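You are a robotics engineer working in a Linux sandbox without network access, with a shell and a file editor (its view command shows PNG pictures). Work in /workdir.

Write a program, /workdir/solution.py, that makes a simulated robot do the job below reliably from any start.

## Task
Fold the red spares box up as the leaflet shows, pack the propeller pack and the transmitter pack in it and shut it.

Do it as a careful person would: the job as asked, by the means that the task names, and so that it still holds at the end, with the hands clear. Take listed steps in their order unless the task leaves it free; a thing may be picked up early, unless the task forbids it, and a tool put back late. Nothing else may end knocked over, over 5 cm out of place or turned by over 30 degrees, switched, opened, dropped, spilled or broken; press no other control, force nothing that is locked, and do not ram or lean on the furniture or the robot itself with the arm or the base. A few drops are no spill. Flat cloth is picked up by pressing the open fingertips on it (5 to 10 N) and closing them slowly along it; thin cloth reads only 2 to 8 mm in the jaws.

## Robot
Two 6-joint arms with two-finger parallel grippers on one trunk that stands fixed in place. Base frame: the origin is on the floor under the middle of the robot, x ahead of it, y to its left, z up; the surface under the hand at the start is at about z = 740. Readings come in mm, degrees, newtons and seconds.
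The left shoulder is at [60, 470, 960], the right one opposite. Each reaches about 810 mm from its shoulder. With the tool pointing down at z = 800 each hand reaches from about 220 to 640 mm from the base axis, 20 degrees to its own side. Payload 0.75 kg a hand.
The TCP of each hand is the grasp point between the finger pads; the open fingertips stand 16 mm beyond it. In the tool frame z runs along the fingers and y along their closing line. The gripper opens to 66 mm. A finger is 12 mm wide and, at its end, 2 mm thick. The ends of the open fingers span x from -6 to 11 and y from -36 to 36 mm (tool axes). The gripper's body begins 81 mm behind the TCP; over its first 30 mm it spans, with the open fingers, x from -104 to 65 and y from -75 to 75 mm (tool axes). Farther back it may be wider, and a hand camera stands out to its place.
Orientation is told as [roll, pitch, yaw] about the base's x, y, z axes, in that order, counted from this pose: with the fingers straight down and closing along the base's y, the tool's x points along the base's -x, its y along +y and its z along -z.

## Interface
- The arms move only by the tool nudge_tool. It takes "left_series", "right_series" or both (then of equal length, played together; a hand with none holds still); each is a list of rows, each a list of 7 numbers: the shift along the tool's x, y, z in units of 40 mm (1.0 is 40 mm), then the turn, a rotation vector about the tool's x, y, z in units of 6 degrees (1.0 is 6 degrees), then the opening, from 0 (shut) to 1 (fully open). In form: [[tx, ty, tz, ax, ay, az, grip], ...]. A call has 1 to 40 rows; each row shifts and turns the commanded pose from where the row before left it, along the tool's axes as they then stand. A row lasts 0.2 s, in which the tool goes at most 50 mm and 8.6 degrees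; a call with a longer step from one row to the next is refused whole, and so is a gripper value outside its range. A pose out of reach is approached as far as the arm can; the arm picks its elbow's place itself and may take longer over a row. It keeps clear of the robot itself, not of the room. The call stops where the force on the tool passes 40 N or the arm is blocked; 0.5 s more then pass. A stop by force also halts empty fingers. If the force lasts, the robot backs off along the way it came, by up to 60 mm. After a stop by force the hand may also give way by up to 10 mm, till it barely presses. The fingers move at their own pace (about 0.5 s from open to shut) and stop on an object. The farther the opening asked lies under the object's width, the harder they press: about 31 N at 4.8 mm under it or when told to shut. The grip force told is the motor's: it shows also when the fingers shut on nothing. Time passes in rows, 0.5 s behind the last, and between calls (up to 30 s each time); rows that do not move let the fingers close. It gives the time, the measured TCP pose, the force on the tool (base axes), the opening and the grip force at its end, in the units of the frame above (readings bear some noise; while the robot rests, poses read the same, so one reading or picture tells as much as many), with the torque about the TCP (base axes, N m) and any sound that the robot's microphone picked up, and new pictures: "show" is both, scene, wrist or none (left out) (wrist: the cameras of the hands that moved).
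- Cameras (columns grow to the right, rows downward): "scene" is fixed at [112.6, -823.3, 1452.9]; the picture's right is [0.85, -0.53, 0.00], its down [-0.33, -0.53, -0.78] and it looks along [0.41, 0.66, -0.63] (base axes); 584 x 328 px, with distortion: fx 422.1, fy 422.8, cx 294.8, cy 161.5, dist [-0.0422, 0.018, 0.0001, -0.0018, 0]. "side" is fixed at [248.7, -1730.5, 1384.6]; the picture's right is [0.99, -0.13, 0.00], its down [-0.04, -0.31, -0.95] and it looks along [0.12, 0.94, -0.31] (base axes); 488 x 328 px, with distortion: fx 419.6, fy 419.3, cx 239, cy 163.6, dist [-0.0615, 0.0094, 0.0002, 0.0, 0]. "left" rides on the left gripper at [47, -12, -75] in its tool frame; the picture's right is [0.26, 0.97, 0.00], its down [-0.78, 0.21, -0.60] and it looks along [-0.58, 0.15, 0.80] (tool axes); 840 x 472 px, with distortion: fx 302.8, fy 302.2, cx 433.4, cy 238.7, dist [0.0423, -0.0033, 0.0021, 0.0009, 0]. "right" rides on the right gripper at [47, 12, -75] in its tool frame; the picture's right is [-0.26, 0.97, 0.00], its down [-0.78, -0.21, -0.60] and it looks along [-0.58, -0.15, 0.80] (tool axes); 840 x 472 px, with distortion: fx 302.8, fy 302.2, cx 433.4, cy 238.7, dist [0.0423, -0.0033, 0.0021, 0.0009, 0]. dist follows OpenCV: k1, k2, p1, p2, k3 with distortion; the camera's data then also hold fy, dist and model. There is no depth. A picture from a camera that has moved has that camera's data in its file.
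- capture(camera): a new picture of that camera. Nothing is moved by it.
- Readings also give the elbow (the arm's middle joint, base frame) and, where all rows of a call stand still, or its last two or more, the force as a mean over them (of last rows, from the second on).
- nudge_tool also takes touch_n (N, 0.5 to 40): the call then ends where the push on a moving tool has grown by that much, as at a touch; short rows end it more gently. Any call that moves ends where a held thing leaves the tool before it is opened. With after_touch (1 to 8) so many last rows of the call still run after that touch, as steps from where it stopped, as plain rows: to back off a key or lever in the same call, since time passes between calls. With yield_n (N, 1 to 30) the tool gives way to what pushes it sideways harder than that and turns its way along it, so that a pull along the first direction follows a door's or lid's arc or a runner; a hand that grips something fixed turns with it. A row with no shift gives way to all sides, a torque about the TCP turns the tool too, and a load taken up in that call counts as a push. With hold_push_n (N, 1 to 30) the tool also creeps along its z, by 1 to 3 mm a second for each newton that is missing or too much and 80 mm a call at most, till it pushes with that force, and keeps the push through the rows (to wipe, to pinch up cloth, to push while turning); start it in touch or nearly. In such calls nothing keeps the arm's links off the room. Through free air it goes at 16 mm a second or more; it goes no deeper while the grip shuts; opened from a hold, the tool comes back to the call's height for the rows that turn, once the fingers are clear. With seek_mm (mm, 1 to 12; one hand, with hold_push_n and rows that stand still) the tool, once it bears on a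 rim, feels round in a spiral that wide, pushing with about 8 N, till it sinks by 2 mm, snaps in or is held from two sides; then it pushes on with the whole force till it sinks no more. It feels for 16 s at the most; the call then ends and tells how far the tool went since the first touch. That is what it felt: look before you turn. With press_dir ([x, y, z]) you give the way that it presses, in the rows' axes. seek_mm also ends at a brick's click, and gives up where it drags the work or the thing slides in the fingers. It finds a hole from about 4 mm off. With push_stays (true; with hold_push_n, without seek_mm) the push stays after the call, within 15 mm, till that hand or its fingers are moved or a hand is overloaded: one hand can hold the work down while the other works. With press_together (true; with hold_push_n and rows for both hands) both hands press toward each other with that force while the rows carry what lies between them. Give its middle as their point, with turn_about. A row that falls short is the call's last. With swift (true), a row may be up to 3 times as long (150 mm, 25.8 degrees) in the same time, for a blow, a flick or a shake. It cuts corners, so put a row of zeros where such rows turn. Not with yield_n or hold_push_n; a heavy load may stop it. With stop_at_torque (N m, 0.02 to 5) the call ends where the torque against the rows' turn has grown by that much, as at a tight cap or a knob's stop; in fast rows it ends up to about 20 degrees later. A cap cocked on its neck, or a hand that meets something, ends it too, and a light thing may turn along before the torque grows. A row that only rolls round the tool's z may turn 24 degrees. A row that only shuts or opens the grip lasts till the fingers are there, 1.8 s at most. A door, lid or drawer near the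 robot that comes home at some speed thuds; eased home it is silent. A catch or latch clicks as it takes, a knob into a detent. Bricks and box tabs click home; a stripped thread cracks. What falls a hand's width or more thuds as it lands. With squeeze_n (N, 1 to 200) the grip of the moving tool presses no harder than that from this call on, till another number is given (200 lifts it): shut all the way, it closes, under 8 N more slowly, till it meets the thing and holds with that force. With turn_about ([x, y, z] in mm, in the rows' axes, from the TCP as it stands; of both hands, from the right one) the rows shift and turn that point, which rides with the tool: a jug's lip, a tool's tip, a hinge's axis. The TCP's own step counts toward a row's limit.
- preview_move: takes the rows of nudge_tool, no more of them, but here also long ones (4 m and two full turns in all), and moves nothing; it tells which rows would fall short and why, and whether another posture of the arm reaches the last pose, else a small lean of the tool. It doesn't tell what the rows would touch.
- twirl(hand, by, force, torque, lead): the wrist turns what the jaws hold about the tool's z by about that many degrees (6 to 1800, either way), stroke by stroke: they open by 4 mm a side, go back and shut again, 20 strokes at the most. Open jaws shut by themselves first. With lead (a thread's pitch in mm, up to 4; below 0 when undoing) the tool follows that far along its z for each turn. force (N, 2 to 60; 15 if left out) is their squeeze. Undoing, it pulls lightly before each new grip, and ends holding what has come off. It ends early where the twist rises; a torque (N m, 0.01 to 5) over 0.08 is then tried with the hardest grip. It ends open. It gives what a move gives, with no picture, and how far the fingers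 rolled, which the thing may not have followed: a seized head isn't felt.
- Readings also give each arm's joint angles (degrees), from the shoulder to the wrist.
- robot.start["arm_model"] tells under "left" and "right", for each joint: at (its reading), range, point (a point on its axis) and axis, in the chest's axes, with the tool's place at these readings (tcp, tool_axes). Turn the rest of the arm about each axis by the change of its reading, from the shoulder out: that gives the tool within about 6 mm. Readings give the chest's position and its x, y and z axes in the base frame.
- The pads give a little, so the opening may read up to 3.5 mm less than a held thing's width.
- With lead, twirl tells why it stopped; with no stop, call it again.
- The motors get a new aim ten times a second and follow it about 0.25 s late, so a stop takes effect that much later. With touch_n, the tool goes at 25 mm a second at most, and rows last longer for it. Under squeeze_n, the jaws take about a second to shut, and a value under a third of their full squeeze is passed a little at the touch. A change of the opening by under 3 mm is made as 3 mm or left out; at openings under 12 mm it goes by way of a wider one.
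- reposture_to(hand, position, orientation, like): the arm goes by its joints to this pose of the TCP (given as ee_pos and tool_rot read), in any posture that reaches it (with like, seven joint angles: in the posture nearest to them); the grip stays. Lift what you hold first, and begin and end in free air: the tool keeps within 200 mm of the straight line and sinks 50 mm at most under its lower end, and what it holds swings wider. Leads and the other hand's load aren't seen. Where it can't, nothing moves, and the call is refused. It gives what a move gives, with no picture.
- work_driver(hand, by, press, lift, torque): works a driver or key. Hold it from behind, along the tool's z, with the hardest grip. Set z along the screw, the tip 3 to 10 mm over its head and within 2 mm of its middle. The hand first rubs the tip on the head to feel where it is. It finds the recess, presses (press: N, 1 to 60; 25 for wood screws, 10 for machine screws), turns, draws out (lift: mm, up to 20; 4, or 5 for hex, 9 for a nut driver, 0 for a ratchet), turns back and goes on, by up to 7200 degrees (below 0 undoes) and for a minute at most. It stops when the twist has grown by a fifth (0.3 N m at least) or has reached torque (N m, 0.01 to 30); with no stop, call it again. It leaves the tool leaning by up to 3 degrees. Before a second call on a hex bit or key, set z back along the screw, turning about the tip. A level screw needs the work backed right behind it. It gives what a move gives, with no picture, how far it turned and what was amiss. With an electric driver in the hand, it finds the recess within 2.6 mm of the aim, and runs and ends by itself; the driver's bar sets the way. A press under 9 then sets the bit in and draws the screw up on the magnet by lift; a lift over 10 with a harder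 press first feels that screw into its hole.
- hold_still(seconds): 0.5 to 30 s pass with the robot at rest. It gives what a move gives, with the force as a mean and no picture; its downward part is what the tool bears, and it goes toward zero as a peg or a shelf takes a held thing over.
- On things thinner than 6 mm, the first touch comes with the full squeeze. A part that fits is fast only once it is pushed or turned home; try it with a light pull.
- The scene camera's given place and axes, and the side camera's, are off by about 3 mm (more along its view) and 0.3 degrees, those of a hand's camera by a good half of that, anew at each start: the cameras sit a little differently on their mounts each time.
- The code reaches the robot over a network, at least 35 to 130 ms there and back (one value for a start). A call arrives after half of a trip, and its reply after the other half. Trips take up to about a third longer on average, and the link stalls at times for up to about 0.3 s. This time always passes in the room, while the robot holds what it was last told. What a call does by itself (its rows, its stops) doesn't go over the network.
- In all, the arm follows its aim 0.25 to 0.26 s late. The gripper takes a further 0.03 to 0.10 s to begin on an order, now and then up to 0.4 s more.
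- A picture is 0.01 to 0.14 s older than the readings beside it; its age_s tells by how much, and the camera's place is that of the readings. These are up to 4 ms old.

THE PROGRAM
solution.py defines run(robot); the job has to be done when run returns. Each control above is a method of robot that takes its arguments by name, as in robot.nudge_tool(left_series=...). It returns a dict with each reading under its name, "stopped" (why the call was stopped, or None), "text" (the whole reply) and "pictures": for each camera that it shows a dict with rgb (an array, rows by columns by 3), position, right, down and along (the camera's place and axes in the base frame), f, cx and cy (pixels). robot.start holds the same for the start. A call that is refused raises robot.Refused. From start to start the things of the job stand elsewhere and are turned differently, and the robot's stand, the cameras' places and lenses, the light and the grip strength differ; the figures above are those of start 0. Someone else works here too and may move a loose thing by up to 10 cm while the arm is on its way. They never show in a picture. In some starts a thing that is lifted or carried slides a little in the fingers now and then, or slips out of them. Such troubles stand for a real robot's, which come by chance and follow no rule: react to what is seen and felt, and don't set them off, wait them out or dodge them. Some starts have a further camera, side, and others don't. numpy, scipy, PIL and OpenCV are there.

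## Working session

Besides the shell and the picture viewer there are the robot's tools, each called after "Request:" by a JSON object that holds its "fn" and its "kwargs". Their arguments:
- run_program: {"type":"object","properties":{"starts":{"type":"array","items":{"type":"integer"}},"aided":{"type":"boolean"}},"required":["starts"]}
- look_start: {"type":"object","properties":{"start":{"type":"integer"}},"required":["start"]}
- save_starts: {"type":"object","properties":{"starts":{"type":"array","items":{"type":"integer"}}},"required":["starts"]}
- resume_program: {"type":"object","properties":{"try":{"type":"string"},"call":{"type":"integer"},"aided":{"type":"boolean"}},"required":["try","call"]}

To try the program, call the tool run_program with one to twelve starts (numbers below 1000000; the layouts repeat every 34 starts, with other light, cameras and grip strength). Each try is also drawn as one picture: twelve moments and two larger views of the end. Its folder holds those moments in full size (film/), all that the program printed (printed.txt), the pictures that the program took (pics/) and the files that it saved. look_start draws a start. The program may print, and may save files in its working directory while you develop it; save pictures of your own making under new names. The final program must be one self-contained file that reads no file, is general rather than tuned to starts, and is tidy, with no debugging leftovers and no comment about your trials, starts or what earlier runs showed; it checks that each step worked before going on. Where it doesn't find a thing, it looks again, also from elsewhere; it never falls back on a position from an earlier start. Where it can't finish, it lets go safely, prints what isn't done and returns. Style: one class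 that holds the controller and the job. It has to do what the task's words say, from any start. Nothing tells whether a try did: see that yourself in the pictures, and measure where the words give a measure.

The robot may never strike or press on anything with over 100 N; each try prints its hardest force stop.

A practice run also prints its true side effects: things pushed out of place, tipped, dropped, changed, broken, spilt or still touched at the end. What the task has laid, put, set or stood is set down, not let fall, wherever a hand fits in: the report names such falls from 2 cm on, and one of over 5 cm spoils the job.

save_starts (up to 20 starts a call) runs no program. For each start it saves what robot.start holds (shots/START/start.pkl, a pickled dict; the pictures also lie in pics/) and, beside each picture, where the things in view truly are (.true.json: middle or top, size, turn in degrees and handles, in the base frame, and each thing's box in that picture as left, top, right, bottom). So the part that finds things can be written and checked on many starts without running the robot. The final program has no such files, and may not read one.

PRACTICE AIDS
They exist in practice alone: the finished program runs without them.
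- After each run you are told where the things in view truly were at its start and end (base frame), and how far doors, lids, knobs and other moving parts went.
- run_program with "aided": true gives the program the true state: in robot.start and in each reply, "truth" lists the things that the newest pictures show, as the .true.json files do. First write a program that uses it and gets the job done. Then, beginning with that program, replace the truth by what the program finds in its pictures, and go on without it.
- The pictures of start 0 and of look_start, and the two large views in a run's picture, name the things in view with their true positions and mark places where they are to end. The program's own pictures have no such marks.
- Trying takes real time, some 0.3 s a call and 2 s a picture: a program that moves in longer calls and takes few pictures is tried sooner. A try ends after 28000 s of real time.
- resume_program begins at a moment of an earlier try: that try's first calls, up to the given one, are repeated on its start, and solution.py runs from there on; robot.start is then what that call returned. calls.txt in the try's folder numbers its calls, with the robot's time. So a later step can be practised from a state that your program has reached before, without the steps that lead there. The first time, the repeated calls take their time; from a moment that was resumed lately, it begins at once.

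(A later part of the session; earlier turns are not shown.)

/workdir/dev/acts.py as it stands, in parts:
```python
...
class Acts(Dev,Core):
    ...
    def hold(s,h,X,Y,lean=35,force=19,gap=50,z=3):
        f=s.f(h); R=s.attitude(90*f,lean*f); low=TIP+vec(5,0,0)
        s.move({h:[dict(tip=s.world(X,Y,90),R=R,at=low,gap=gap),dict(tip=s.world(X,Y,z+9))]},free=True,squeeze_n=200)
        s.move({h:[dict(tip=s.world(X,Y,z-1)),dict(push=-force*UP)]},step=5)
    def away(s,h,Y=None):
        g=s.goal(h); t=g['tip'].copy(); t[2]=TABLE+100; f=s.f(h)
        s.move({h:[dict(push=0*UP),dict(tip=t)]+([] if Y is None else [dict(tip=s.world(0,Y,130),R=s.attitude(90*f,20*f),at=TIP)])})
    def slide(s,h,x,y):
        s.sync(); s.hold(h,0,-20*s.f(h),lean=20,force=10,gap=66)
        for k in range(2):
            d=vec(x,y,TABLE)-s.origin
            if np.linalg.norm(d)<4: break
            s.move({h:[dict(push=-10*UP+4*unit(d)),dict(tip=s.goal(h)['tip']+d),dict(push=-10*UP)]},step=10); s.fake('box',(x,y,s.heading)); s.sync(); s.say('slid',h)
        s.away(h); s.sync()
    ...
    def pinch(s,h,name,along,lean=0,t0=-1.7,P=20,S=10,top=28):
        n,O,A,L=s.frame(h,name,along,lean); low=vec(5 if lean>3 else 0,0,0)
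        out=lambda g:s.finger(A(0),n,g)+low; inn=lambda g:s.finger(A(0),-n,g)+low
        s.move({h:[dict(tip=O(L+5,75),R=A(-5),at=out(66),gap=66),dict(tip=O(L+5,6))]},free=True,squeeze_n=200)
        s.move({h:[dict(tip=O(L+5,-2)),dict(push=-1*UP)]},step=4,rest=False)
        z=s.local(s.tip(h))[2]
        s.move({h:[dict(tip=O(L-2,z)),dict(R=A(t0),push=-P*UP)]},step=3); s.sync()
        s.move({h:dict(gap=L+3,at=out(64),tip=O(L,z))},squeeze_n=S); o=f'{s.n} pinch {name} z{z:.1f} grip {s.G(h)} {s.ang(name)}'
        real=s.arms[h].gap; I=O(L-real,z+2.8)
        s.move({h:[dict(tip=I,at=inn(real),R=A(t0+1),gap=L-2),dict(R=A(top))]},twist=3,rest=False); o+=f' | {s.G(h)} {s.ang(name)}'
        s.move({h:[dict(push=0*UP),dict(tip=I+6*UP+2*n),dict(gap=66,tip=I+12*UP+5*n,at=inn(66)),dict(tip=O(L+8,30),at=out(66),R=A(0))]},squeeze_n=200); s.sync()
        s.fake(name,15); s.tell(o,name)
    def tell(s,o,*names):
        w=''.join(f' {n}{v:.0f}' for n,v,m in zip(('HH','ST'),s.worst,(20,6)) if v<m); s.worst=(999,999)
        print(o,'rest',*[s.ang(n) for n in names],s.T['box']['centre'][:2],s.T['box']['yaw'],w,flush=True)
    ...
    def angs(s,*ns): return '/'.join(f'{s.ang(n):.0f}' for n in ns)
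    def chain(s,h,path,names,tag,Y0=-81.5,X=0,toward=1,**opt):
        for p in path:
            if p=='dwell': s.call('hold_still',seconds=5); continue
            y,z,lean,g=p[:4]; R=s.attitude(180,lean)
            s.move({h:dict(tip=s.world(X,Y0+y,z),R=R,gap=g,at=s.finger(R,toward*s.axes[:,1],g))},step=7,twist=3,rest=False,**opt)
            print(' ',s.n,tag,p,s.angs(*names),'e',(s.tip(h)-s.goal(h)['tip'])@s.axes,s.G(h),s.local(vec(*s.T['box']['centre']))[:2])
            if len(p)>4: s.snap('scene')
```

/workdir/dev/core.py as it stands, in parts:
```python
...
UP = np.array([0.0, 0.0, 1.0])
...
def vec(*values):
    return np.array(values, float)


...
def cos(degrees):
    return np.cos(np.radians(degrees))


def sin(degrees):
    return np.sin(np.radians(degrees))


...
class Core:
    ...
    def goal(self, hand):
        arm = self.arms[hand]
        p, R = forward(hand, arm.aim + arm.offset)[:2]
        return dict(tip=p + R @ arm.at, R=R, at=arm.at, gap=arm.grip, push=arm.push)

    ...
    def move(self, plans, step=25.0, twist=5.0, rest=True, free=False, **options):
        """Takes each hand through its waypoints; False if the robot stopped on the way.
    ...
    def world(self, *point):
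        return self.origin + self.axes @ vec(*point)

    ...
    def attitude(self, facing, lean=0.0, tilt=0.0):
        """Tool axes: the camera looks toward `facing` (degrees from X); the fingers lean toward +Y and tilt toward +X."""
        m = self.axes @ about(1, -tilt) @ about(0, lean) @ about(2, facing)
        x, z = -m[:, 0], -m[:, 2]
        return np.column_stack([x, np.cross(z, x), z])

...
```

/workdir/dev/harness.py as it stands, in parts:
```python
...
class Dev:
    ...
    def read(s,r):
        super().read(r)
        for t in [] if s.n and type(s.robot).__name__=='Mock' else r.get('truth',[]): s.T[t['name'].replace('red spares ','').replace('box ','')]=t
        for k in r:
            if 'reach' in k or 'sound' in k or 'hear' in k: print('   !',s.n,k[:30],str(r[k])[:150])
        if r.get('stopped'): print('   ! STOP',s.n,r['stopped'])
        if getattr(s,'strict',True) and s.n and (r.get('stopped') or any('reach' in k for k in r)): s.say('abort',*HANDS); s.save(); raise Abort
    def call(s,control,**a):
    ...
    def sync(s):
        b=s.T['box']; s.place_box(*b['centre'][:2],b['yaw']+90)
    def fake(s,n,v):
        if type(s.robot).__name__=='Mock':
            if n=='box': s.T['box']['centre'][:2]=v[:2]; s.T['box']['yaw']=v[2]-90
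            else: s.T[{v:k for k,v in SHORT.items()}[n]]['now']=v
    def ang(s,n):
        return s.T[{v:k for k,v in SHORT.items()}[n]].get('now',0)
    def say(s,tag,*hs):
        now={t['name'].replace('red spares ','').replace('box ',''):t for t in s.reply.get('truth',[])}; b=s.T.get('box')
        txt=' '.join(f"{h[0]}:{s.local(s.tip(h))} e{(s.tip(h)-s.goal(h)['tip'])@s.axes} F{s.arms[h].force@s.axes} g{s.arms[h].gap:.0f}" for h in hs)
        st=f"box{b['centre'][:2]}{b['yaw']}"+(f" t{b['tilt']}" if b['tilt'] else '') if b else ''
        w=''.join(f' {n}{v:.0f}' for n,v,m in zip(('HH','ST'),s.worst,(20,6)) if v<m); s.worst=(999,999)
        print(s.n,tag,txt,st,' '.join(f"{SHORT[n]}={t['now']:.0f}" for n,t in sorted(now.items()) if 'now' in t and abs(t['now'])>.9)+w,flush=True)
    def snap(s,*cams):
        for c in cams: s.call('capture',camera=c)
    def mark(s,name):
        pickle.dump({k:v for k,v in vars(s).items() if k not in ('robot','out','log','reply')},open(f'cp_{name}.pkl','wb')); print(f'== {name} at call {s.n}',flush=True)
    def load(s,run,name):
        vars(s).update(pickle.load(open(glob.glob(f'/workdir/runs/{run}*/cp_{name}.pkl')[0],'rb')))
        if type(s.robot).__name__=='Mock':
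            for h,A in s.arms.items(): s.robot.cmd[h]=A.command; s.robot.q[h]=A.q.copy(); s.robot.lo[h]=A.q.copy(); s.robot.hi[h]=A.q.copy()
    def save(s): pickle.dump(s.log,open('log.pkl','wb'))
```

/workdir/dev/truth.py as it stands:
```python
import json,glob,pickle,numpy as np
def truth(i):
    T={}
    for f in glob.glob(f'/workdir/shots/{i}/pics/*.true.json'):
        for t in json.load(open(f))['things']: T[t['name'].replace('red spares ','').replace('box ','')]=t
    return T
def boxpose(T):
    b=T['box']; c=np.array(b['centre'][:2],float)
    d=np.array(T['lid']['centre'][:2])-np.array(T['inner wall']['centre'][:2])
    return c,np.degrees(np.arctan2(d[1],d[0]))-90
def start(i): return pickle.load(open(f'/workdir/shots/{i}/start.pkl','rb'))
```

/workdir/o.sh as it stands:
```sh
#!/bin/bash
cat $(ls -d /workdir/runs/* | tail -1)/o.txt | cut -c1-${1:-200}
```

```bash
cd /workdir && cat > solution.py <<'E'
import sys; sys.path.insert(0,'/workdir/dev')
from acts import *
@guarded
def run(robot):
    s=Acts(robot); s.load('025','ears'); F,B=s.front,s.back
    s.slide(B,365,0); s.away(B,150)
    for k in range(3):
        s.pinch(F,'iw',0,top=50); print(s.angs('fw','wt','iw'))
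        if s.ang('wt')+s.ang('iw')>13: break
    s.hold(B,0,38,lean=24,force=16,gap=8); s.sync(); s.mark('iw')
    N=('fw','wt','iw','rs','ls','rfe','lfe')
    R=s.attitude(180,40); s.move({F:[dict(tip=s.world(0,-200,40),R=R,gap=0,at=TIP),dict(tip=s.world(0,-198,4))]},free=True)
    s.chain(F,[(-103,4,40,0),(-96,22,40,0),(-84,42,40,0),(-62,66,40,0),(-36,80,40,0,1),(-30,55,40,0),(-24,33,40,0),(-10,38,40,0),(3,40,40,0,1),'dwell'],N,'up'); s.mark('fw')
    s.chain(F,[(-6,55,35,0),(-4,72,30,0),(10,83,25,20),(26,76,22,50),(38,64,20,55,1),(41,55,20,48),(39,42,18,44),(32,29,12,36,1),(22,21,6,25),(12,18,2,14),(5,18,0,0,1)],N,'roll')
    s.move({F:[dict(gap=25,at=TIP,tip=s.world(0,-78,18)),dict(tip=s.world(0,-78,90))]}); s.away(F,-200); s.away(B,150); s.sync(); s.snap('scene',F); s.say('end'); s.mark('rolled'); s.save()
E
python3 dev/mock.py 17 2>&1 | tail -4; grep 'HH[0-9]*\|ST[0-9]*' /tmp/mock/o.txt | cut -c1-150
```

```text
ok left [ 25.   6.  47. -28.  28. -78.] [ 59.  69. 128.  87. 110.  61.]
ok right [ 38.  14.  67.  16.  32. -70.] [ 54.  52. 106.  32.  54. -48.]
138 end  box[365, 0]-177.0  HH1
```

Request:
{"fn": "resume_program", "kwargs": {"try": "runs/025_start17", "call": 93, "aided": true}}

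```text
start 17: the program ran to its end; ended at 318 s after 11 calls; force stops 0; side effects: none; picture: runs/027_start17/film.png
truly, at the start (base frame, mm): red spares box middle [361.0, -15.0, 741.0], turned 180.0 degrees; propeller pack middle [392.0, 272.0, 749.0], turned -150.0 degrees; red spares box inside top [361.0, -17.0, 743.0], turned 180.0 degrees; transmitter pack middle [654.0, 157.0, 749.0], turned 97.0 degrees; red spares box right side middle [249.0, -15.0, 741.0], turned to 0.0 degrees (shut 90.0, open 0.0); red spares box right back ear middle [249.0, -122.0, 741.0], turned to 0.0 degrees (shut 90.0, open 0.0); red spares box back wall middle [361.0, -122.0, 741.0], turned to -0.0 degrees (shut 90.0, open 0.0); red spares box right front ear middle [249.0, 93.0, 741.0], turned to -0.0 degrees (shut 90.0, open 0.0); red spares box front wall middle [361.0, 92.0, 741.0], turned to -0.0 degrees (shut 90.0, open 0.0); red spares box right lid wing middle [259.0, -227.0, 741.0], turned to 0.0 degrees (shut 90.0, open 0.0); red spares box lid middle [361.0, -224.0, 741.0], turned to 0.0 degrees (shut 90.0, open 0.0); red spares box wall top middle [361.0, 121.0, 741.0], turned to -0.0 degrees (shut 90.0, open 0.0); red spares box left side middle [473.0, -15.0, 741.0], turned to 0.0 degrees (shut 90.0, open 0.0); red spares box left back ear middle [473.0, -122.0, 741.0], turned to 0.0 degrees (shut 90.0, open 0.0); red spares box inner wall middle [361.0, 150.0, 741.0], turned to -0.0 degrees (shut 90.0, open 0.0); red spares box left front ear middle [473.0, 92.0, 741.0], turned to -0.0 degrees (shut 90.0, open 0.0)
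truly, at the end (base frame, mm): red spares box middle [364.0, -4.0, 741.0], turned -177.0 degrees; propeller pack middle [392.0, 279.0, 749.0], turned -156.0 degrees; red spares box inside top [365.0, -6.0, 743.0], turned -177.0 degrees; transmitter pack middle [654.0, 157.0, 749.0], turned 97.0 degrees; red spares box inner wall middle [356.0, 150.0, 763.0], turned to 41.9 degrees (shut 90.0, open 0.0); red spares box wall top middle [357.0, 132.0, 742.0], turned to 11.4 degrees (shut 90.0, open 0.0); red spares box front wall middle [359.0, 103.0, 741.0], turned to -0.1 degrees (shut 90.0, open 0.0); red spares box left front ear middle [422.0, 81.0, 772.0], turned to 82.8 degrees (shut 90.0, open 0.0); red spares box right front ear middle [292.0, 74.0, 775.0], turned to 83.1 degrees (shut 90.0, open 0.0); red spares box left back ear middle [432.0, -82.0, 771.0], turned to 83.2 degrees (shut 90.0, open 0.0); red spares box right back ear middle [300.0, -89.0, 775.0], turned to 82.9 degrees (shut 90.0, open 0.0); red spares box back wall middle [370.0, -111.0, 741.0], turned to 0.0 degrees (shut 90.0, open 0.0); red spares box lid middle [376.0, -213.0, 741.0], turned to -0.0 degrees (shut 90.0, open 0.0); red spares box left side middle [455.0, 1.0, 767.0], turned to 80.2 degrees (shut 90.0, open 0.0); red spares box right side middle [269.0, -9.0, 766.0], turned to 70.1 degrees (shut 90.0, open 0.0); red spares box left lid wing middle [477.0, -211.0, 742.0], turned to 0.1 degrees (shut 90.0, open 0.0)
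truly, parts that move: red spares box right side turns from 90 (shut) to 0 (open) degrees: 0 at the start, 0 to 70.4 on the way, 70.1 at the end; red spares box right back ear turns from 90 (shut) to 0 (open) degrees: 0 at the start, 0 to 83.2 on the way, 82.9 at the end; red spares box back wall turns from 90 (shut) to 0 (open) degrees: -0 at the start, -0 to -0 on the way, 0 at the end; red spares box right front ear turns from 90 (shut) to 0 (open) degrees: -0 at the start, -0 to 83.6 on the way, 83.1 at the end; red spares box front wall turns from 90 (shut) to 0 (open) degrees: -0 at the start, -0.2 to 0.2 on the way, -0.1 at the end; red spares box right lid wing turns from 90 (shut) to 0 (open) degrees: 0 at the start, 0 to 0.1 on the way, 0.1 at the end; red spares box lid turns from 90 (shut) to 0 (open) degrees: 0 at the start, 0 to 0 on the way, -0 at the end; red spares box wall top turns from 90 (shut) to 0 (open) degrees: -0 at the start, -0 to 20 on the way, 11.4 at the end
```

```bash
cd /workdir && ./o.sh 200
```

```text
96 slid r:[ 2.3 21.   1.7] e[ 4.2 -0.1 -0.3] F[ 0.2 -2.3  8.5] g66 box[363.0, 1.0]-177.0 lbe=83 lfe=83 ls=80 rbe=83 rfe=83 rs=70
   ! STOP 104 stopped in row 2 (left hand): the held thing left the tool; the commanded pose is now the measured one
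104 abort l:[  -2.2 -170.5   50.2] e[-2.2 25.  20.2] F[-6.4 12.3  3.7] g46 r:[ -3.  148.2 129.8] e[-3.  -0.8 -0.2] F[-3.4 -1.5  0.3] g66 box[364.0, -4.0]-177.0 iw=42 lbe=83 lfe=83 ls=80 rbe=83 rfe=83 
```

```bash
cd /workdir && python3 - <<'E'
s=open('dev/harness.py').read()
s=s.replace("s.n and (r.get('stopped') or any","s.n and (r.get('stopped') and 'held thing' not in r['stopped'] or any")
open('dev/harness.py','w').write(s)
s=open('dev/acts.py').read()
a=s.index("        s.move({h:[dict(push=0*UP),dict(tip=I+6*UP+2*n)"); b=s.index("        s.fake(name,15)")
s=s[:a]+"""        s.regrip(h,inn(s.arms[h].gap)); I=s.goal(h)['tip']
        s.move({h:[dict(gap=66,at=inn(66),push=0*UP),dict(tip=I+12*UP+3*n),dict(tip=O(L+8,45),at=out(66),R=A(0))]},squeeze_n=200); s.sync()
"""+s[b:]
s=s.replace("    def tell(s","    def regrip(s,h,at):\n        s.arms[h].at=at; s.arms[h].grip=s.arms[h].gap\n    def tell(s")
s=s.replace("dict(tip=I,at=inn(real),R=A(t0+1),gap=L-2)","dict(tip=I,at=inn(real),R=A(t0+1),gap=L+1)")
open('dev/acts.py','w').write(s)
s=open('solution.py').read()
s=s.replace("top=50","top=42").replace("R=s.attitude(180,40)","R=s.attitude(180,45)")
a=s.index("    s.chain(F,[(-103"); b=s.index("    s.move({F:[dict(gap=25")
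s=s[:a]+"""    s.chain(F,[(-r*cos(e),r*sin(e),45,0) for r,e in ((106,2),(100,10),(86,22),(75,35),(62,50),(45,62),(40,80),(40,95))]+['dwell'],N,'up'); s.snap('scene'); s.mark('fw')
    s.chain(F,[(-5,55,38,0),(-3,68,30,0),(10,76,25,20),(26,71,22,50),(36,63,20,55,1),(40,55,20,48),(38,42,18,44),(31,29,12,36,1),(22,21,6,25),(12,18,2,14),(5,18,0,0,1)],N,'roll')
"""+s[b:]
s=s.replace("s.away(F,-200); s.away(B,150)","s.move({F:dict(tip=s.world(0,-180,130))}); s.away(B,150)")
open('solution.py','w').write(s)
s=open('dev/acts.py').read()
s=s.replace("tag,p,s.angs","tag,vec(*p),s.angs")
open('dev/acts.py','w').write(s)
E
python3 dev/mock.py 17 2>&1 | tail -4; grep 'HH[0-9]*\|ST[0-9]*' /tmp/mock/o.txt | cut -c1-150
```

```text
ok left [ 23.   6.  59. -25.  29. -78.] [ 58.  62. 129.  93.  98.  61.]
ok right [ 38.  14.  67.  16.  32. -70.] [ 54.  52. 106.  32.  54. -48.]
136 end  box[365, 0]-177.0  HH1
```

Request:
{"fn": "resume_program", "kwargs": {"try": "runs/025_start17", "call": 93, "aided": true}}

```text
start 17: the program ran to its end; ended at 338 s after 21 calls; force stops 1, the hardest at 40 N; side effects: kit box is still touched; kit box front is still touched; picture: runs/028_start17/film.png
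truly, at the start (base frame, mm): red spares box middle [361.0, -15.0, 741.0], turned 180.0 degrees; propeller pack middle [392.0, 272.0, 749.0], turned -150.0 degrees; red spares box inside top [361.0, -17.0, 743.0], turned 180.0 degrees; transmitter pack middle [654.0, 157.0, 749.0], turned 97.0 degrees; red spares box right side middle [249.0, -15.0, 741.0], turned to 0.0 degrees (shut 90.0, open 0.0); red spares box right back ear middle [249.0, -122.0, 741.0], turned to 0.0 degrees (shut 90.0, open 0.0); red spares box back wall middle [361.0, -122.0, 741.0], turned to -0.0 degrees (shut 90.0, open 0.0); red spares box right front ear middle [249.0, 93.0, 741.0], turned to -0.0 degrees (shut 90.0, open 0.0); red spares box front wall middle [361.0, 92.0, 741.0], turned to -0.0 degrees (shut 90.0, open 0.0); red spares box right lid wing middle [259.0, -227.0, 741.0], turned to 0.0 degrees (shut 90.0, open 0.0); red spares box lid middle [361.0, -224.0, 741.0], turned to 0.0 degrees (shut 90.0, open 0.0); red spares box wall top middle [361.0, 121.0, 741.0], turned to -0.0 degrees (shut 90.0, open 0.0); red spares box left side middle [473.0, -15.0, 741.0], turned to 0.0 degrees (shut 90.0, open 0.0); red spares box left back ear middle [473.0, -122.0, 741.0], turned to 0.0 degrees (shut 90.0, open 0.0); red spares box inner wall middle [361.0, 150.0, 741.0], turned to -0.0 degrees (shut 90.0, open 0.0); red spares box left front ear middle [473.0, 92.0, 741.0], turned to -0.0 degrees (shut 90.0, open 0.0)
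truly, at the end (base frame, mm): red spares box middle [365.0, -6.0, 741.0], turned -178.0 degrees; propeller pack middle [392.0, 279.0, 749.0], turned -156.0 degrees; red spares box inside top [365.0, -7.0, 743.0], turned -178.0 degrees; transmitter pack middle [654.0, 157.0, 749.0], turned 97.0 degrees; red spares box wall top middle [362.0, 90.0, 794.0], turned to 9.6 degrees (shut 90.0, open 0.0); red spares box inner wall middle [362.0, 88.0, 822.0], turned to 12.4 degrees (shut 90.0, open 0.0); red spares box front wall middle [362.0, 83.0, 766.0], turned to 74.4 degrees (shut 90.0, open 0.0); red spares box left front ear middle [425.0, 77.0, 772.0], turned to 85.7 degrees (shut 90.0, open 0.0); red spares box back wall middle [369.0, -113.0, 742.0], turned to 0.1 degrees (shut 90.0, open 0.0); red spares box right front ear middle [294.0, 73.0, 775.0], turned to 83.7 degrees (shut 90.0, open 0.0); red spares box left back ear middle [431.0, -85.0, 772.0], turned to 83.3 degrees (shut 90.0, open 0.0); red spares box right back ear middle [299.0, -90.0, 775.0], turned to 83.1 degrees (shut 90.0, open 0.0); red spares box left side middle [456.0, -2.0, 767.0], turned to 79.1 degrees (shut 90.0, open 0.0); red spares box right side middle [270.0, -9.0, 766.0], turned to 69.8 degrees (shut 90.0, open 0.0); red spares box lid middle [372.0, -215.0, 742.0], turned to -0.1 degrees (shut 90.0, open 0.0); red spares box right lid wing middle [271.0, -221.0, 742.0], turned to 0.1 degrees (shut 90.0, open 0.0)
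truly, parts that move: red spares box right side turns from 90 (shut) to 0 (open) degrees: 0 at the start, 0 to 70.4 on the way, 69.8 at the end; red spares box right back ear turns from 90 (shut) to 0 (open) degrees: 0 at the start, 0 to 83.2 on the way, 83.1 at the end; red spares box back wall turns from 90 (shut) to 0 (open) degrees: -0 at the start, -0 to 0.1 on the way, 0.1 at the end; red spares box right front ear turns from 90 (shut) to 0 (open) degrees: -0 at the start, -0 to 83.7 on the way, 83.7 at the end; red spares box front wall turns from 90 (shut) to 0 (open) degrees: -0 at the start, -0.2 to 74.4 on the way, 74.4 at the end; red spares box right lid wing turns from 90 (shut) to 0 (open) degrees: 0 at the start, 0 to 0.1 on the way, 0.1 at the end; red spares box lid turns from 90 (shut) to 0 (open) degrees: 0 at the start, -0.1 to 0 on the way, -0.1 at the end; red spares box wall top turns from 90 (shut) to 0 (open) degrees: -0 at the start, -0 to 24.7 on the way, 9.6 at the end
```

```bash
cd /workdir && ./o.sh 200
```

```text
96 slid r:[ 1.5 22.   1.6] e[ 4.4 -0.2 -0.4] F[-0.6 -2.9  7. ] g64 box[362.0, 2.0]-177.0 lbe=83 lfe=83 ls=80 rbe=83 rfe=83 rs=70
102 pinch iw z1.2 grip 61.0/8.8 -0.0 | 54.8/7.5 28.7 rest 8.1 [363.0, -1.0] -177.0 
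-0/5/8
== iw at call 106
  108 up [-105.9    3.7   45.     0. ] 0/5/8/70/80/83/83 e [ 0.6 -0.3 -1.7] 0.0/22.6 [0. 0.]
  109 up [-98.5  17.4  45.    0. ] 1/9/12/70/80/83/83 e [ 1.  -3.1 -4.4] 0.0/22.5 [0. 0.]
  110 up [-79.7  32.2  45.    0. ] -0/22/29/70/80/83/83 e [-2.6 -4.6 -2. ] 0.0/22.2 [-0.9  2. ]
  111 up [-61.4  43.   45.    0. ] 14/25/28/70/80/83/83 e [-1.3 -4.3 -3.3] 0.0/22.8 [-0.9  2. ]
  112 up [-39.9  47.5  45.    0. ] 41/15/16/70/80/83/83 e [-2.1 -5.6 -2.6] 0.0/22.3 [-0.8  3. ]
  113 up [-21.1  39.7  45.    0. ] 66/12/13/70/80/83/84 e [-4.7  0.6 13.7] 0.0/22.4 [-1.7  5.1]
   ! STOP 114 stopped in row 3 (left hand): the force on the tool passed its limit at 40 N (the readings are from after the stop); the commanded pose is now the measured one
114 abort l:[ -3.9 -93.   44.2] e[-3.9 -4.5  4.8] F[-0.7 -0.2 -2.3] g0 r:[-0.2 42.4  1.7] e[-0.2  4.4 -0.3] F[0.9 2.4 4.9] g8 box[365.0, -6.0]-178.0 fw=74 iw=12 lbe=83 lfe=86 ls=79 rbe=83 rfe=84 rs=70
```

```bash
cd /workdir && cat dev/core.py && cat dev/harness.py
```

```text
import numpy as np
import cv2
from types import SimpleNamespace
from scipy.spatial.transform import Rotation

HANDS = ('left', 'right')
SIGN = {'left': -1, 'right': 1}
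TABLE = 740.0
UP = np.array([0.0, 0.0, 1.0])
DOWN_POSE = np.diag([-1.0, 1.0, -1.0])
PLAY = np.array([.13, .45, .39, .16, .22, .18])       # joint friction over stiffness, degrees
PLAY_LOADED = np.array([0, .08, 0, 0, 0, 0])          # its growth per N m of gravity load
SAG = np.array([0, .175, .085, .5, .6, .5])           # degrees per N m of gravity load
STIFF = np.array([250, 265, 230, 60, 60, 30.0])       # joint stiffness, N m per radian
TIP = np.array([2.3, 0.0, 16.8])                      # middle of the fingertips, tool frame


def vec(*values):
    return np.array(values, float)


def unit(v):
    return v / np.linalg.norm(v)


def turn(vector):
    """Rotation matrix of a rotation vector in degrees."""
    return cv2.Rodrigues(np.radians(np.asarray(vector, float)))[0]


def turn_of(matrix):
    return np.degrees(Rotation.from_matrix(matrix).as_rotvec())


def about(axis, degrees):
    return turn(np.eye(3)[axis] * degrees)


def cos(degrees):
    return np.cos(np.radians(degrees))


def sin(degrees):
    return np.sin(np.radians(degrees))


def shoulder(hand):
    return vec(60, -470 * SIGN[hand], 960)


def forward(hand, q):
    """Tool position, tool axes, joint axes and points on them, for six joint angles."""
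    s, base = SIGN[hand], shoulder(hand)
    a = about(2, s * q[0])
    b = a @ about(1, q[1])
    c = b @ about(1, q[2] - 90)
    d = c @ about(0, s * q[3])
    e = d @ about(1, q[4])
    f = e @ about(0, s * q[5])
    elbow = base + b @ [60, 0, 300]
    wrist = elbow + c @ [300, 0, 0]
    axes = np.array([s * UP, a[:, 1], a[:, 1], s * c[:, 0], d[:, 1], s * e[:, 0]])
    return wrist + 199.8 * f[:, 0], f @ about(1, 90), axes, np.array([base, base, elbow, wrist, wrist, wrist])


def inverse(hand, p, R):
    """Joint angles (elbow up, wrist unflipped) for a tool pose; beyond reach the arm is stretched toward it."""
    s, w = SIGN[hand], p - 199.8 * R[:, 2] - shoulder(hand)
    upper, flat = np.hypot(60, 300), np.hypot(w[0], w[1])
    span = min(np.hypot(flat, w[2]), 603)
    rise = np.arctan2(w[2], flat) + np.arccos((upper ** 2 + span ** 2 - 300 ** 2) / (2 * upper * span))
    fore = np.degrees(np.arctan2(w[2] - upper * np.sin(rise), flat - upper * np.cos(rise)))
    q0 = np.degrees(np.arctan2(w[1], w[0]))
    q1 = 90 - np.degrees(rise + np.arctan2(60, 300))
    m = (about(2, q0) @ about(1, -fore)).T @ R @ about(1, -90)
    q3, q4, q5 = np.degrees([np.arctan2(m[1, 0], -m[2, 0]), np.arccos(np.clip(m[0, 0], -1, 1)),
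                             np.arctan2(m[0, 1], m[0, 2])])
    return vec(s * q0, q1, 90 - q1 - fore, s * q3, q4, s * q5)


class Core:
    def __init__(self, robot):
        self.robot = robot
        self.arms = {h: SimpleNamespace(offset=np.zeros(6), trim=np.zeros(3), push=np.zeros(3), at=TIP)
                     for h in HANDS}
        self.read(robot.start)
        for hand in HANDS:
            self.anchor(hand)
            self.arms[hand].grip = self.arms[hand].gap

    # ---- arms ----

    def call(self, control, **arguments):
        self.read(getattr(self.robot, control)(**arguments))
        return self.reply

    def read(self, reply):
        self.reply = reply
        for hand, arm in self.arms.items():
            if hand + '_ee_pos' in reply:
                axes = Rotation.from_euler('xyz', reply[hand + '_tool_rot'], degrees=True).as_matrix() @ DOWN_POSE
                arm.read = (np.array(reply[hand + '_ee_pos'], float), axes)
                arm.q = inverse(hand, *arm.read)
                arm.gap = reply[hand + '_finger_gap']
                arm.force = np.array(reply[hand + '_contact_force'], float)

    def anchor(self, hand):
        """Takes the pose as read for the commanded one, as it is at the start and after a stop."""
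        arm = self.arms[hand]
        arm.command, arm.aim, arm.push, arm.heading = arm.read, arm.q.copy(), np.zeros(3), np.zeros(6)

    def pose(self, hand):
        arm = self.arms[hand]
        return forward(hand, arm.q + arm.offset)[:2]

    def tip(self, hand):
        p, R = self.pose(hand)
        return p + R @ self.arms[hand].at

    def goal(self, hand):
        arm = self.arms[hand]
        p, R = forward(hand, arm.aim + arm.offset)[:2]
        return dict(tip=p + R @ arm.at, R=R, at=arm.at, gap=arm.grip, push=arm.push)

    def command_for(self, hand, q, heading, push, at):
        """The pose to command so that soft, sticky joints come to rest at q and exert push."""
        p, R, axes, points = forward(hand, q)
        torque = np.einsum('ij,ij->i', axes, np.cross(p + R @ at - points, push)) / 1000
        links = [(1, .8, (points[1] + points[2]) / 2), (2, .77, .45 * points[2] + .55 * points[3]),
                 (5, .97, points[3] + 98 * R[:, 2] - 9 * R[:, 0])]
        load = sum(np.einsum('ij,ij->i', axes, np.cross(centre - points, -9.81e-3 * mass * UP)) * (np.arange(6) <= last)
                   for last, mass, centre in links)
        play = PLAY + PLAY_LOADED * np.abs(load)
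        p, R = forward(hand, q - SAG * load + heading * play + np.degrees(torque / STIFF))[:2]
        return p + self.arms[hand].trim, R

    def row(self, hand, goal, moving=True):
        arm = self.arms[hand]
        q = inverse(hand, goal['tip'] - goal['R'] @ goal['at'], goal['R']) - arm.offset
        weight = np.clip(np.abs(q - arm.aim) / 0.04, 0, 1)
        arm.heading = arm.heading * (1 - weight) + weight * np.sign(q - arm.aim)
        arm.aim, arm.grip, arm.push, arm.at = q, goal['gap'], goal['push'], goal['at']
        p0, R0 = arm.command
        p, R = arm.command = self.command_for(hand, q, arm.heading * moving, arm.push, arm.at)
        return [*(R0.T @ (p - p0) / 40).tolist(), *(turn_of(R0.T @ R) / 6).tolist(), float(np.clip(arm.grip / 66, 0, 1))]

    def move(self, plans, step=25.0, twist=5.0, rest=True, free=False, **options):
        """Takes each hand through its waypoints; False if the robot stopped on the way.

        A waypoint sets any of: tip (where the point `at` of the tool is to be), R (tool axes), gap (opening)
        and push (the force to exert). With free, the remaining error trims the sag model.
        """
        plans = {h: p if isinstance(p, list) else [p] for h, p in plans.items()}
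        now = {h: self.goal(h) for h in plans}
        rows = {h: [] for h in plans}
        for k in range(max(map(len, plans.values()))):
            then = {h: {**now[h], **(plans[h][k] if k < len(plans[h]) else {})} for h in plans}
            count = 1
            for h in plans:
                a, b = now[h], then[h]
                count = max(count, np.linalg.norm(b['tip'] - a['tip']) / step, np.linalg.norm(b['push'] - a['push']) / 4,
                            np.linalg.norm(turn_of(a['R'].T @ b['R'])) / twist)
            for t in np.linspace(0, 1, int(np.ceil(count)) + 1)[1:]:
                for h in plans:
                    a, b = now[h], then[h]
                    goal = {key: a[key] + (b[key] - a[key]) * t for key in ('tip', 'at', 'gap', 'push')}
                    rows[h].append(self.row(h, dict(goal, R=a['R'] @ turn(turn_of(a['R'].T @ b['R']) * t))))
            now = then
        for moving in (True, True, False) if rest else ():
            for h in plans:
                rows[h].append(self.row(h, now[h], moving))
        for k in range(0, len(rows[h]), 40):
            if self.call('nudge_tool', **{h + '_series': rows[h][k:k + 40] for h in plans}, **options)['stopped']:
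                for h in HANDS:
                    self.anchor(h)
                return False
        for h in plans if free else ():
            self.arms[h].trim += np.clip(0.4 * (now[h]['tip'] - self.tip(h)), -1.5, 1.5)
        return True

    def jump(self, hand, tip, R):
        """Goes to a pose in free air by the joints, which also makes the commanded pose known exactly."""
        arm = self.arms[hand]
        q = inverse(hand, tip - R @ TIP, R) - arm.offset
        p, Q = self.command_for(hand, q, 0, np.zeros(3), TIP)
        self.call('reposture_to', hand=hand, position=p.tolist(), like=[*q[:2].tolist(), 0.0, *q[2:].tolist()],
                  orientation=Rotation.from_matrix(Q @ DOWN_POSE).as_euler('xyz', degrees=True).tolist())
        arm.command, arm.aim, arm.push, arm.heading, arm.at = (p, Q), q, np.zeros(3), np.zeros(6), TIP

    # ---- the box's frame: X toward the robot, Y toward the lid, Z up from the table ----

    def place_box(self, x, y, heading):
        """heading: direction of the lid from the base, degrees about the vertical."""
        along = vec(cos(heading), sin(heading), 0)
        self.front, self.back = ('left', 'right') if along[1] < 0 else ('right', 'left')
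        self.origin, self.heading = vec(x, y, TABLE), heading
        self.axes = np.column_stack([np.cross(along, UP) * -np.sign(along[1]), along, UP])

    def world(self, *point):
        return self.origin + self.axes @ vec(*point)

    def local(self, point):
        return (point - self.origin) @ self.axes

    def attitude(self, facing, lean=0.0, tilt=0.0):
        """Tool axes: the camera looks toward `facing` (degrees from X); the fingers lean toward +Y and tilt toward +X."""
        m = self.axes @ about(1, -tilt) @ about(0, lean) @ about(2, facing)
        x, z = -m[:, 0], -m[:, 2]
        return np.column_stack([x, np.cross(z, x), z])

    def finger(self, R, toward, gap):
        """The inner edge of the tip of the finger on the side `toward` (world), in the tool frame."""
        return TIP + vec(0, np.sign(R[:, 1] @ toward) * gap / 2, 0)
"""dev mixin: truth, logging, checkpoints, clearance"""
import sys,pickle,os,glob
from core import *
from scipy.spatial import cKDTree
np.set_printoptions(suppress=True,precision=1,linewidth=220)
def boxpts(x,y,z,d=6):
    g=[np.linspace(a,b,max(2,int(abs(b-a)/d)+1)) for a,b in (x,y,z)]; P=np.stack(np.meshgrid(*g,indexing='ij'),-1); m=np.ones(P.shape[:3],bool); m[1:-1,1:-1,1:-1]=False
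    return P[m]
BODY={h:np.vstack([boxpts((-22,22),(-76,76),(-70,-82)),boxpts((-32,28),(-76,76),(-82,-100)),boxpts((-35,20),(-20,20),(-100,-125)),boxpts((-100,-60),(-27,27),(-88,-128)),boxpts((-60,-35),(-15,15),(-105,-122)),
      boxpts((20,62),(SIGN[h]*2,SIGN[h]*22),(-67,-86)),boxpts((-35,32),(-33,33),(-125,-225))]) for h in HANDS}
def fingerpts(g):
    out=[]
    for z in np.arange(16.8,-70,-4):
        f=lambda v:np.interp(-z,[-16.8,35,50,70],v); x0,x1,y0,y1=f([-2.8,-23,-28,-20]),f([7.3,22,28,20]),f([0,4,5,6]),f([1.3,24,27,27])
        for s in (1,-1): out.append(boxpts((x0,x1),(s*(g/2+y0),s*(g/2+y1)),(z,z),4))
    return np.unique(np.vstack(out),axis=0)
_F={}
def cloud(h,q,g):
    p,R,ax,pt=forward(h,q); g=int(round(g))
    if g not in _F: _F[g]=fingerpts(g)
    d=unit(pt[3]-pt[2]); a=unit(np.cross(d,UP)); b=np.cross(d,a)
    fore=np.array([pt[2]+d*t+(a*cos(w)+b*sin(w))*(38 if t>200 else 30) for t in range(0,301,10) for w in range(0,360,30)])
    return p+_F[g]@R.T,np.vstack([p+BODY[h]@R.T,fore])
SHORT={'right side':'rs','left side':'ls','right front ear':'rfe','left front ear':'lfe','right back ear':'rbe','left back ear':'lbe','front wall':'fw','wall top':'wt','inner wall':'iw','back wall':'bw','lid':'lid','right lid wing':'rw','left lid wing':'lw','lid flap':'fl'}
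class Abort(Exception): pass
def guarded(f):
    def run(robot):
        try: f(robot)
        except Abort: pass
    return run
class Dev:
    def __init__(s,robot):
        s.T={}; s.n=0; s.log=[]; s.worst=(999,999); s.out=open('o.txt','w'); sys.stdout=s.out
        super().__init__(robot)
    def read(s,r):
        super().read(r)
        for t in [] if s.n and type(s.robot).__name__=='Mock' else r.get('truth',[]): s.T[t['name'].replace('red spares ','').replace('box ','')]=t
        for k in r:
            if 'reach' in k or 'sound' in k or 'hear' in k: print('   !',s.n,k[:30],str(r[k])[:150])
        if r.get('stopped'): print('   ! STOP',s.n,r['stopped'])
        if getattr(s,'strict',True) and s.n and (r.get('stopped') and 'held thing' not in r['stopped'] or any('reach' in k for k in r)): s.say('abort',*HANDS); s.save(); raise Abort
    def call(s,control,**a):
        s.n+=1; r=super().call(control,**a)
        s.log.append((s.n,control,{h:dict(vars(A)) for h,A in s.arms.items()}))
        if control!='capture':
            c={h:np.vstack(cloud(h,A.q+A.offset,A.gap)) for h,A in s.arms.items()}
            d=cKDTree(c['left']).query(c['right'],distance_upper_bound=60)[0].min(); P=np.vstack(list(c.values())); st=np.hypot(np.maximum(P[:,0]-180,0),np.maximum(P[:,2]-833,0)).min()
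            s.worst=(min(s.worst[0],d),min(s.worst[1],st))
        return r
    def sync(s):
        b=s.T['box']; s.place_box(*b['centre'][:2],b['yaw']+90)
    def fake(s,n,v):
        if type(s.robot).__name__=='Mock':
            if n=='box': s.T['box']['centre'][:2]=v[:2]; s.T['box']['yaw']=v[2]-90
            else: s.T[{v:k for k,v in SHORT.items()}[n]]['now']=v
    def ang(s,n):
        return s.T[{v:k for k,v in SHORT.items()}[n]].get('now',0)
    def say(s,tag,*hs):
        now={t['name'].replace('red spares ','').replace('box ',''):t for t in s.reply.get('truth',[])}; b=s.T.get('box')
        txt=' '.join(f"{h[0]}:{s.local(s.tip(h))} e{(s.tip(h)-s.goal(h)['tip'])@s.axes} F{s.arms[h].force@s.axes} g{s.arms[h].gap:.0f}" for h in hs)
        st=f"box{b['centre'][:2]}{b['yaw']}"+(f" t{b['tilt']}" if b['tilt'] else '') if b else ''
        w=''.join(f' {n}{v:.0f}' for n,v,m in zip(('HH','ST'),s.worst,(20,6)) if v<m); s.worst=(999,999)
        print(s.n,tag,txt,st,' '.join(f"{SHORT[n]}={t['now']:.0f}" for n,t in sorted(now.items()) if 'now' in t and abs(t['now'])>.9)+w,flush=True)
    def snap(s,*cams):
        for c in cams: s.call('capture',camera=c)
    def mark(s,name):
        pickle.dump({k:v for k,v in vars(s).items() if k not in ('robot','out','log','reply')},open(f'cp_{name}.pkl','wb')); print(f'== {name} at call {s.n}',flush=True)
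    def load(s,run,name):
        vars(s).update(pickle.load(open(glob.glob(f'/workdir/runs/{run}*/cp_{name}.pkl')[0],'rb')))
        if type(s.robot).__name__=='Mock':
            for h,A in s.arms.items(): s.robot.cmd[h]=A.command; s.robot.q[h]=A.q.copy(); s.robot.lo[h]=A.q.copy(); s.robot.hi[h]=A.q.copy()
    def save(s): pickle.dump(s.log,open('log.pkl','wb'))
```

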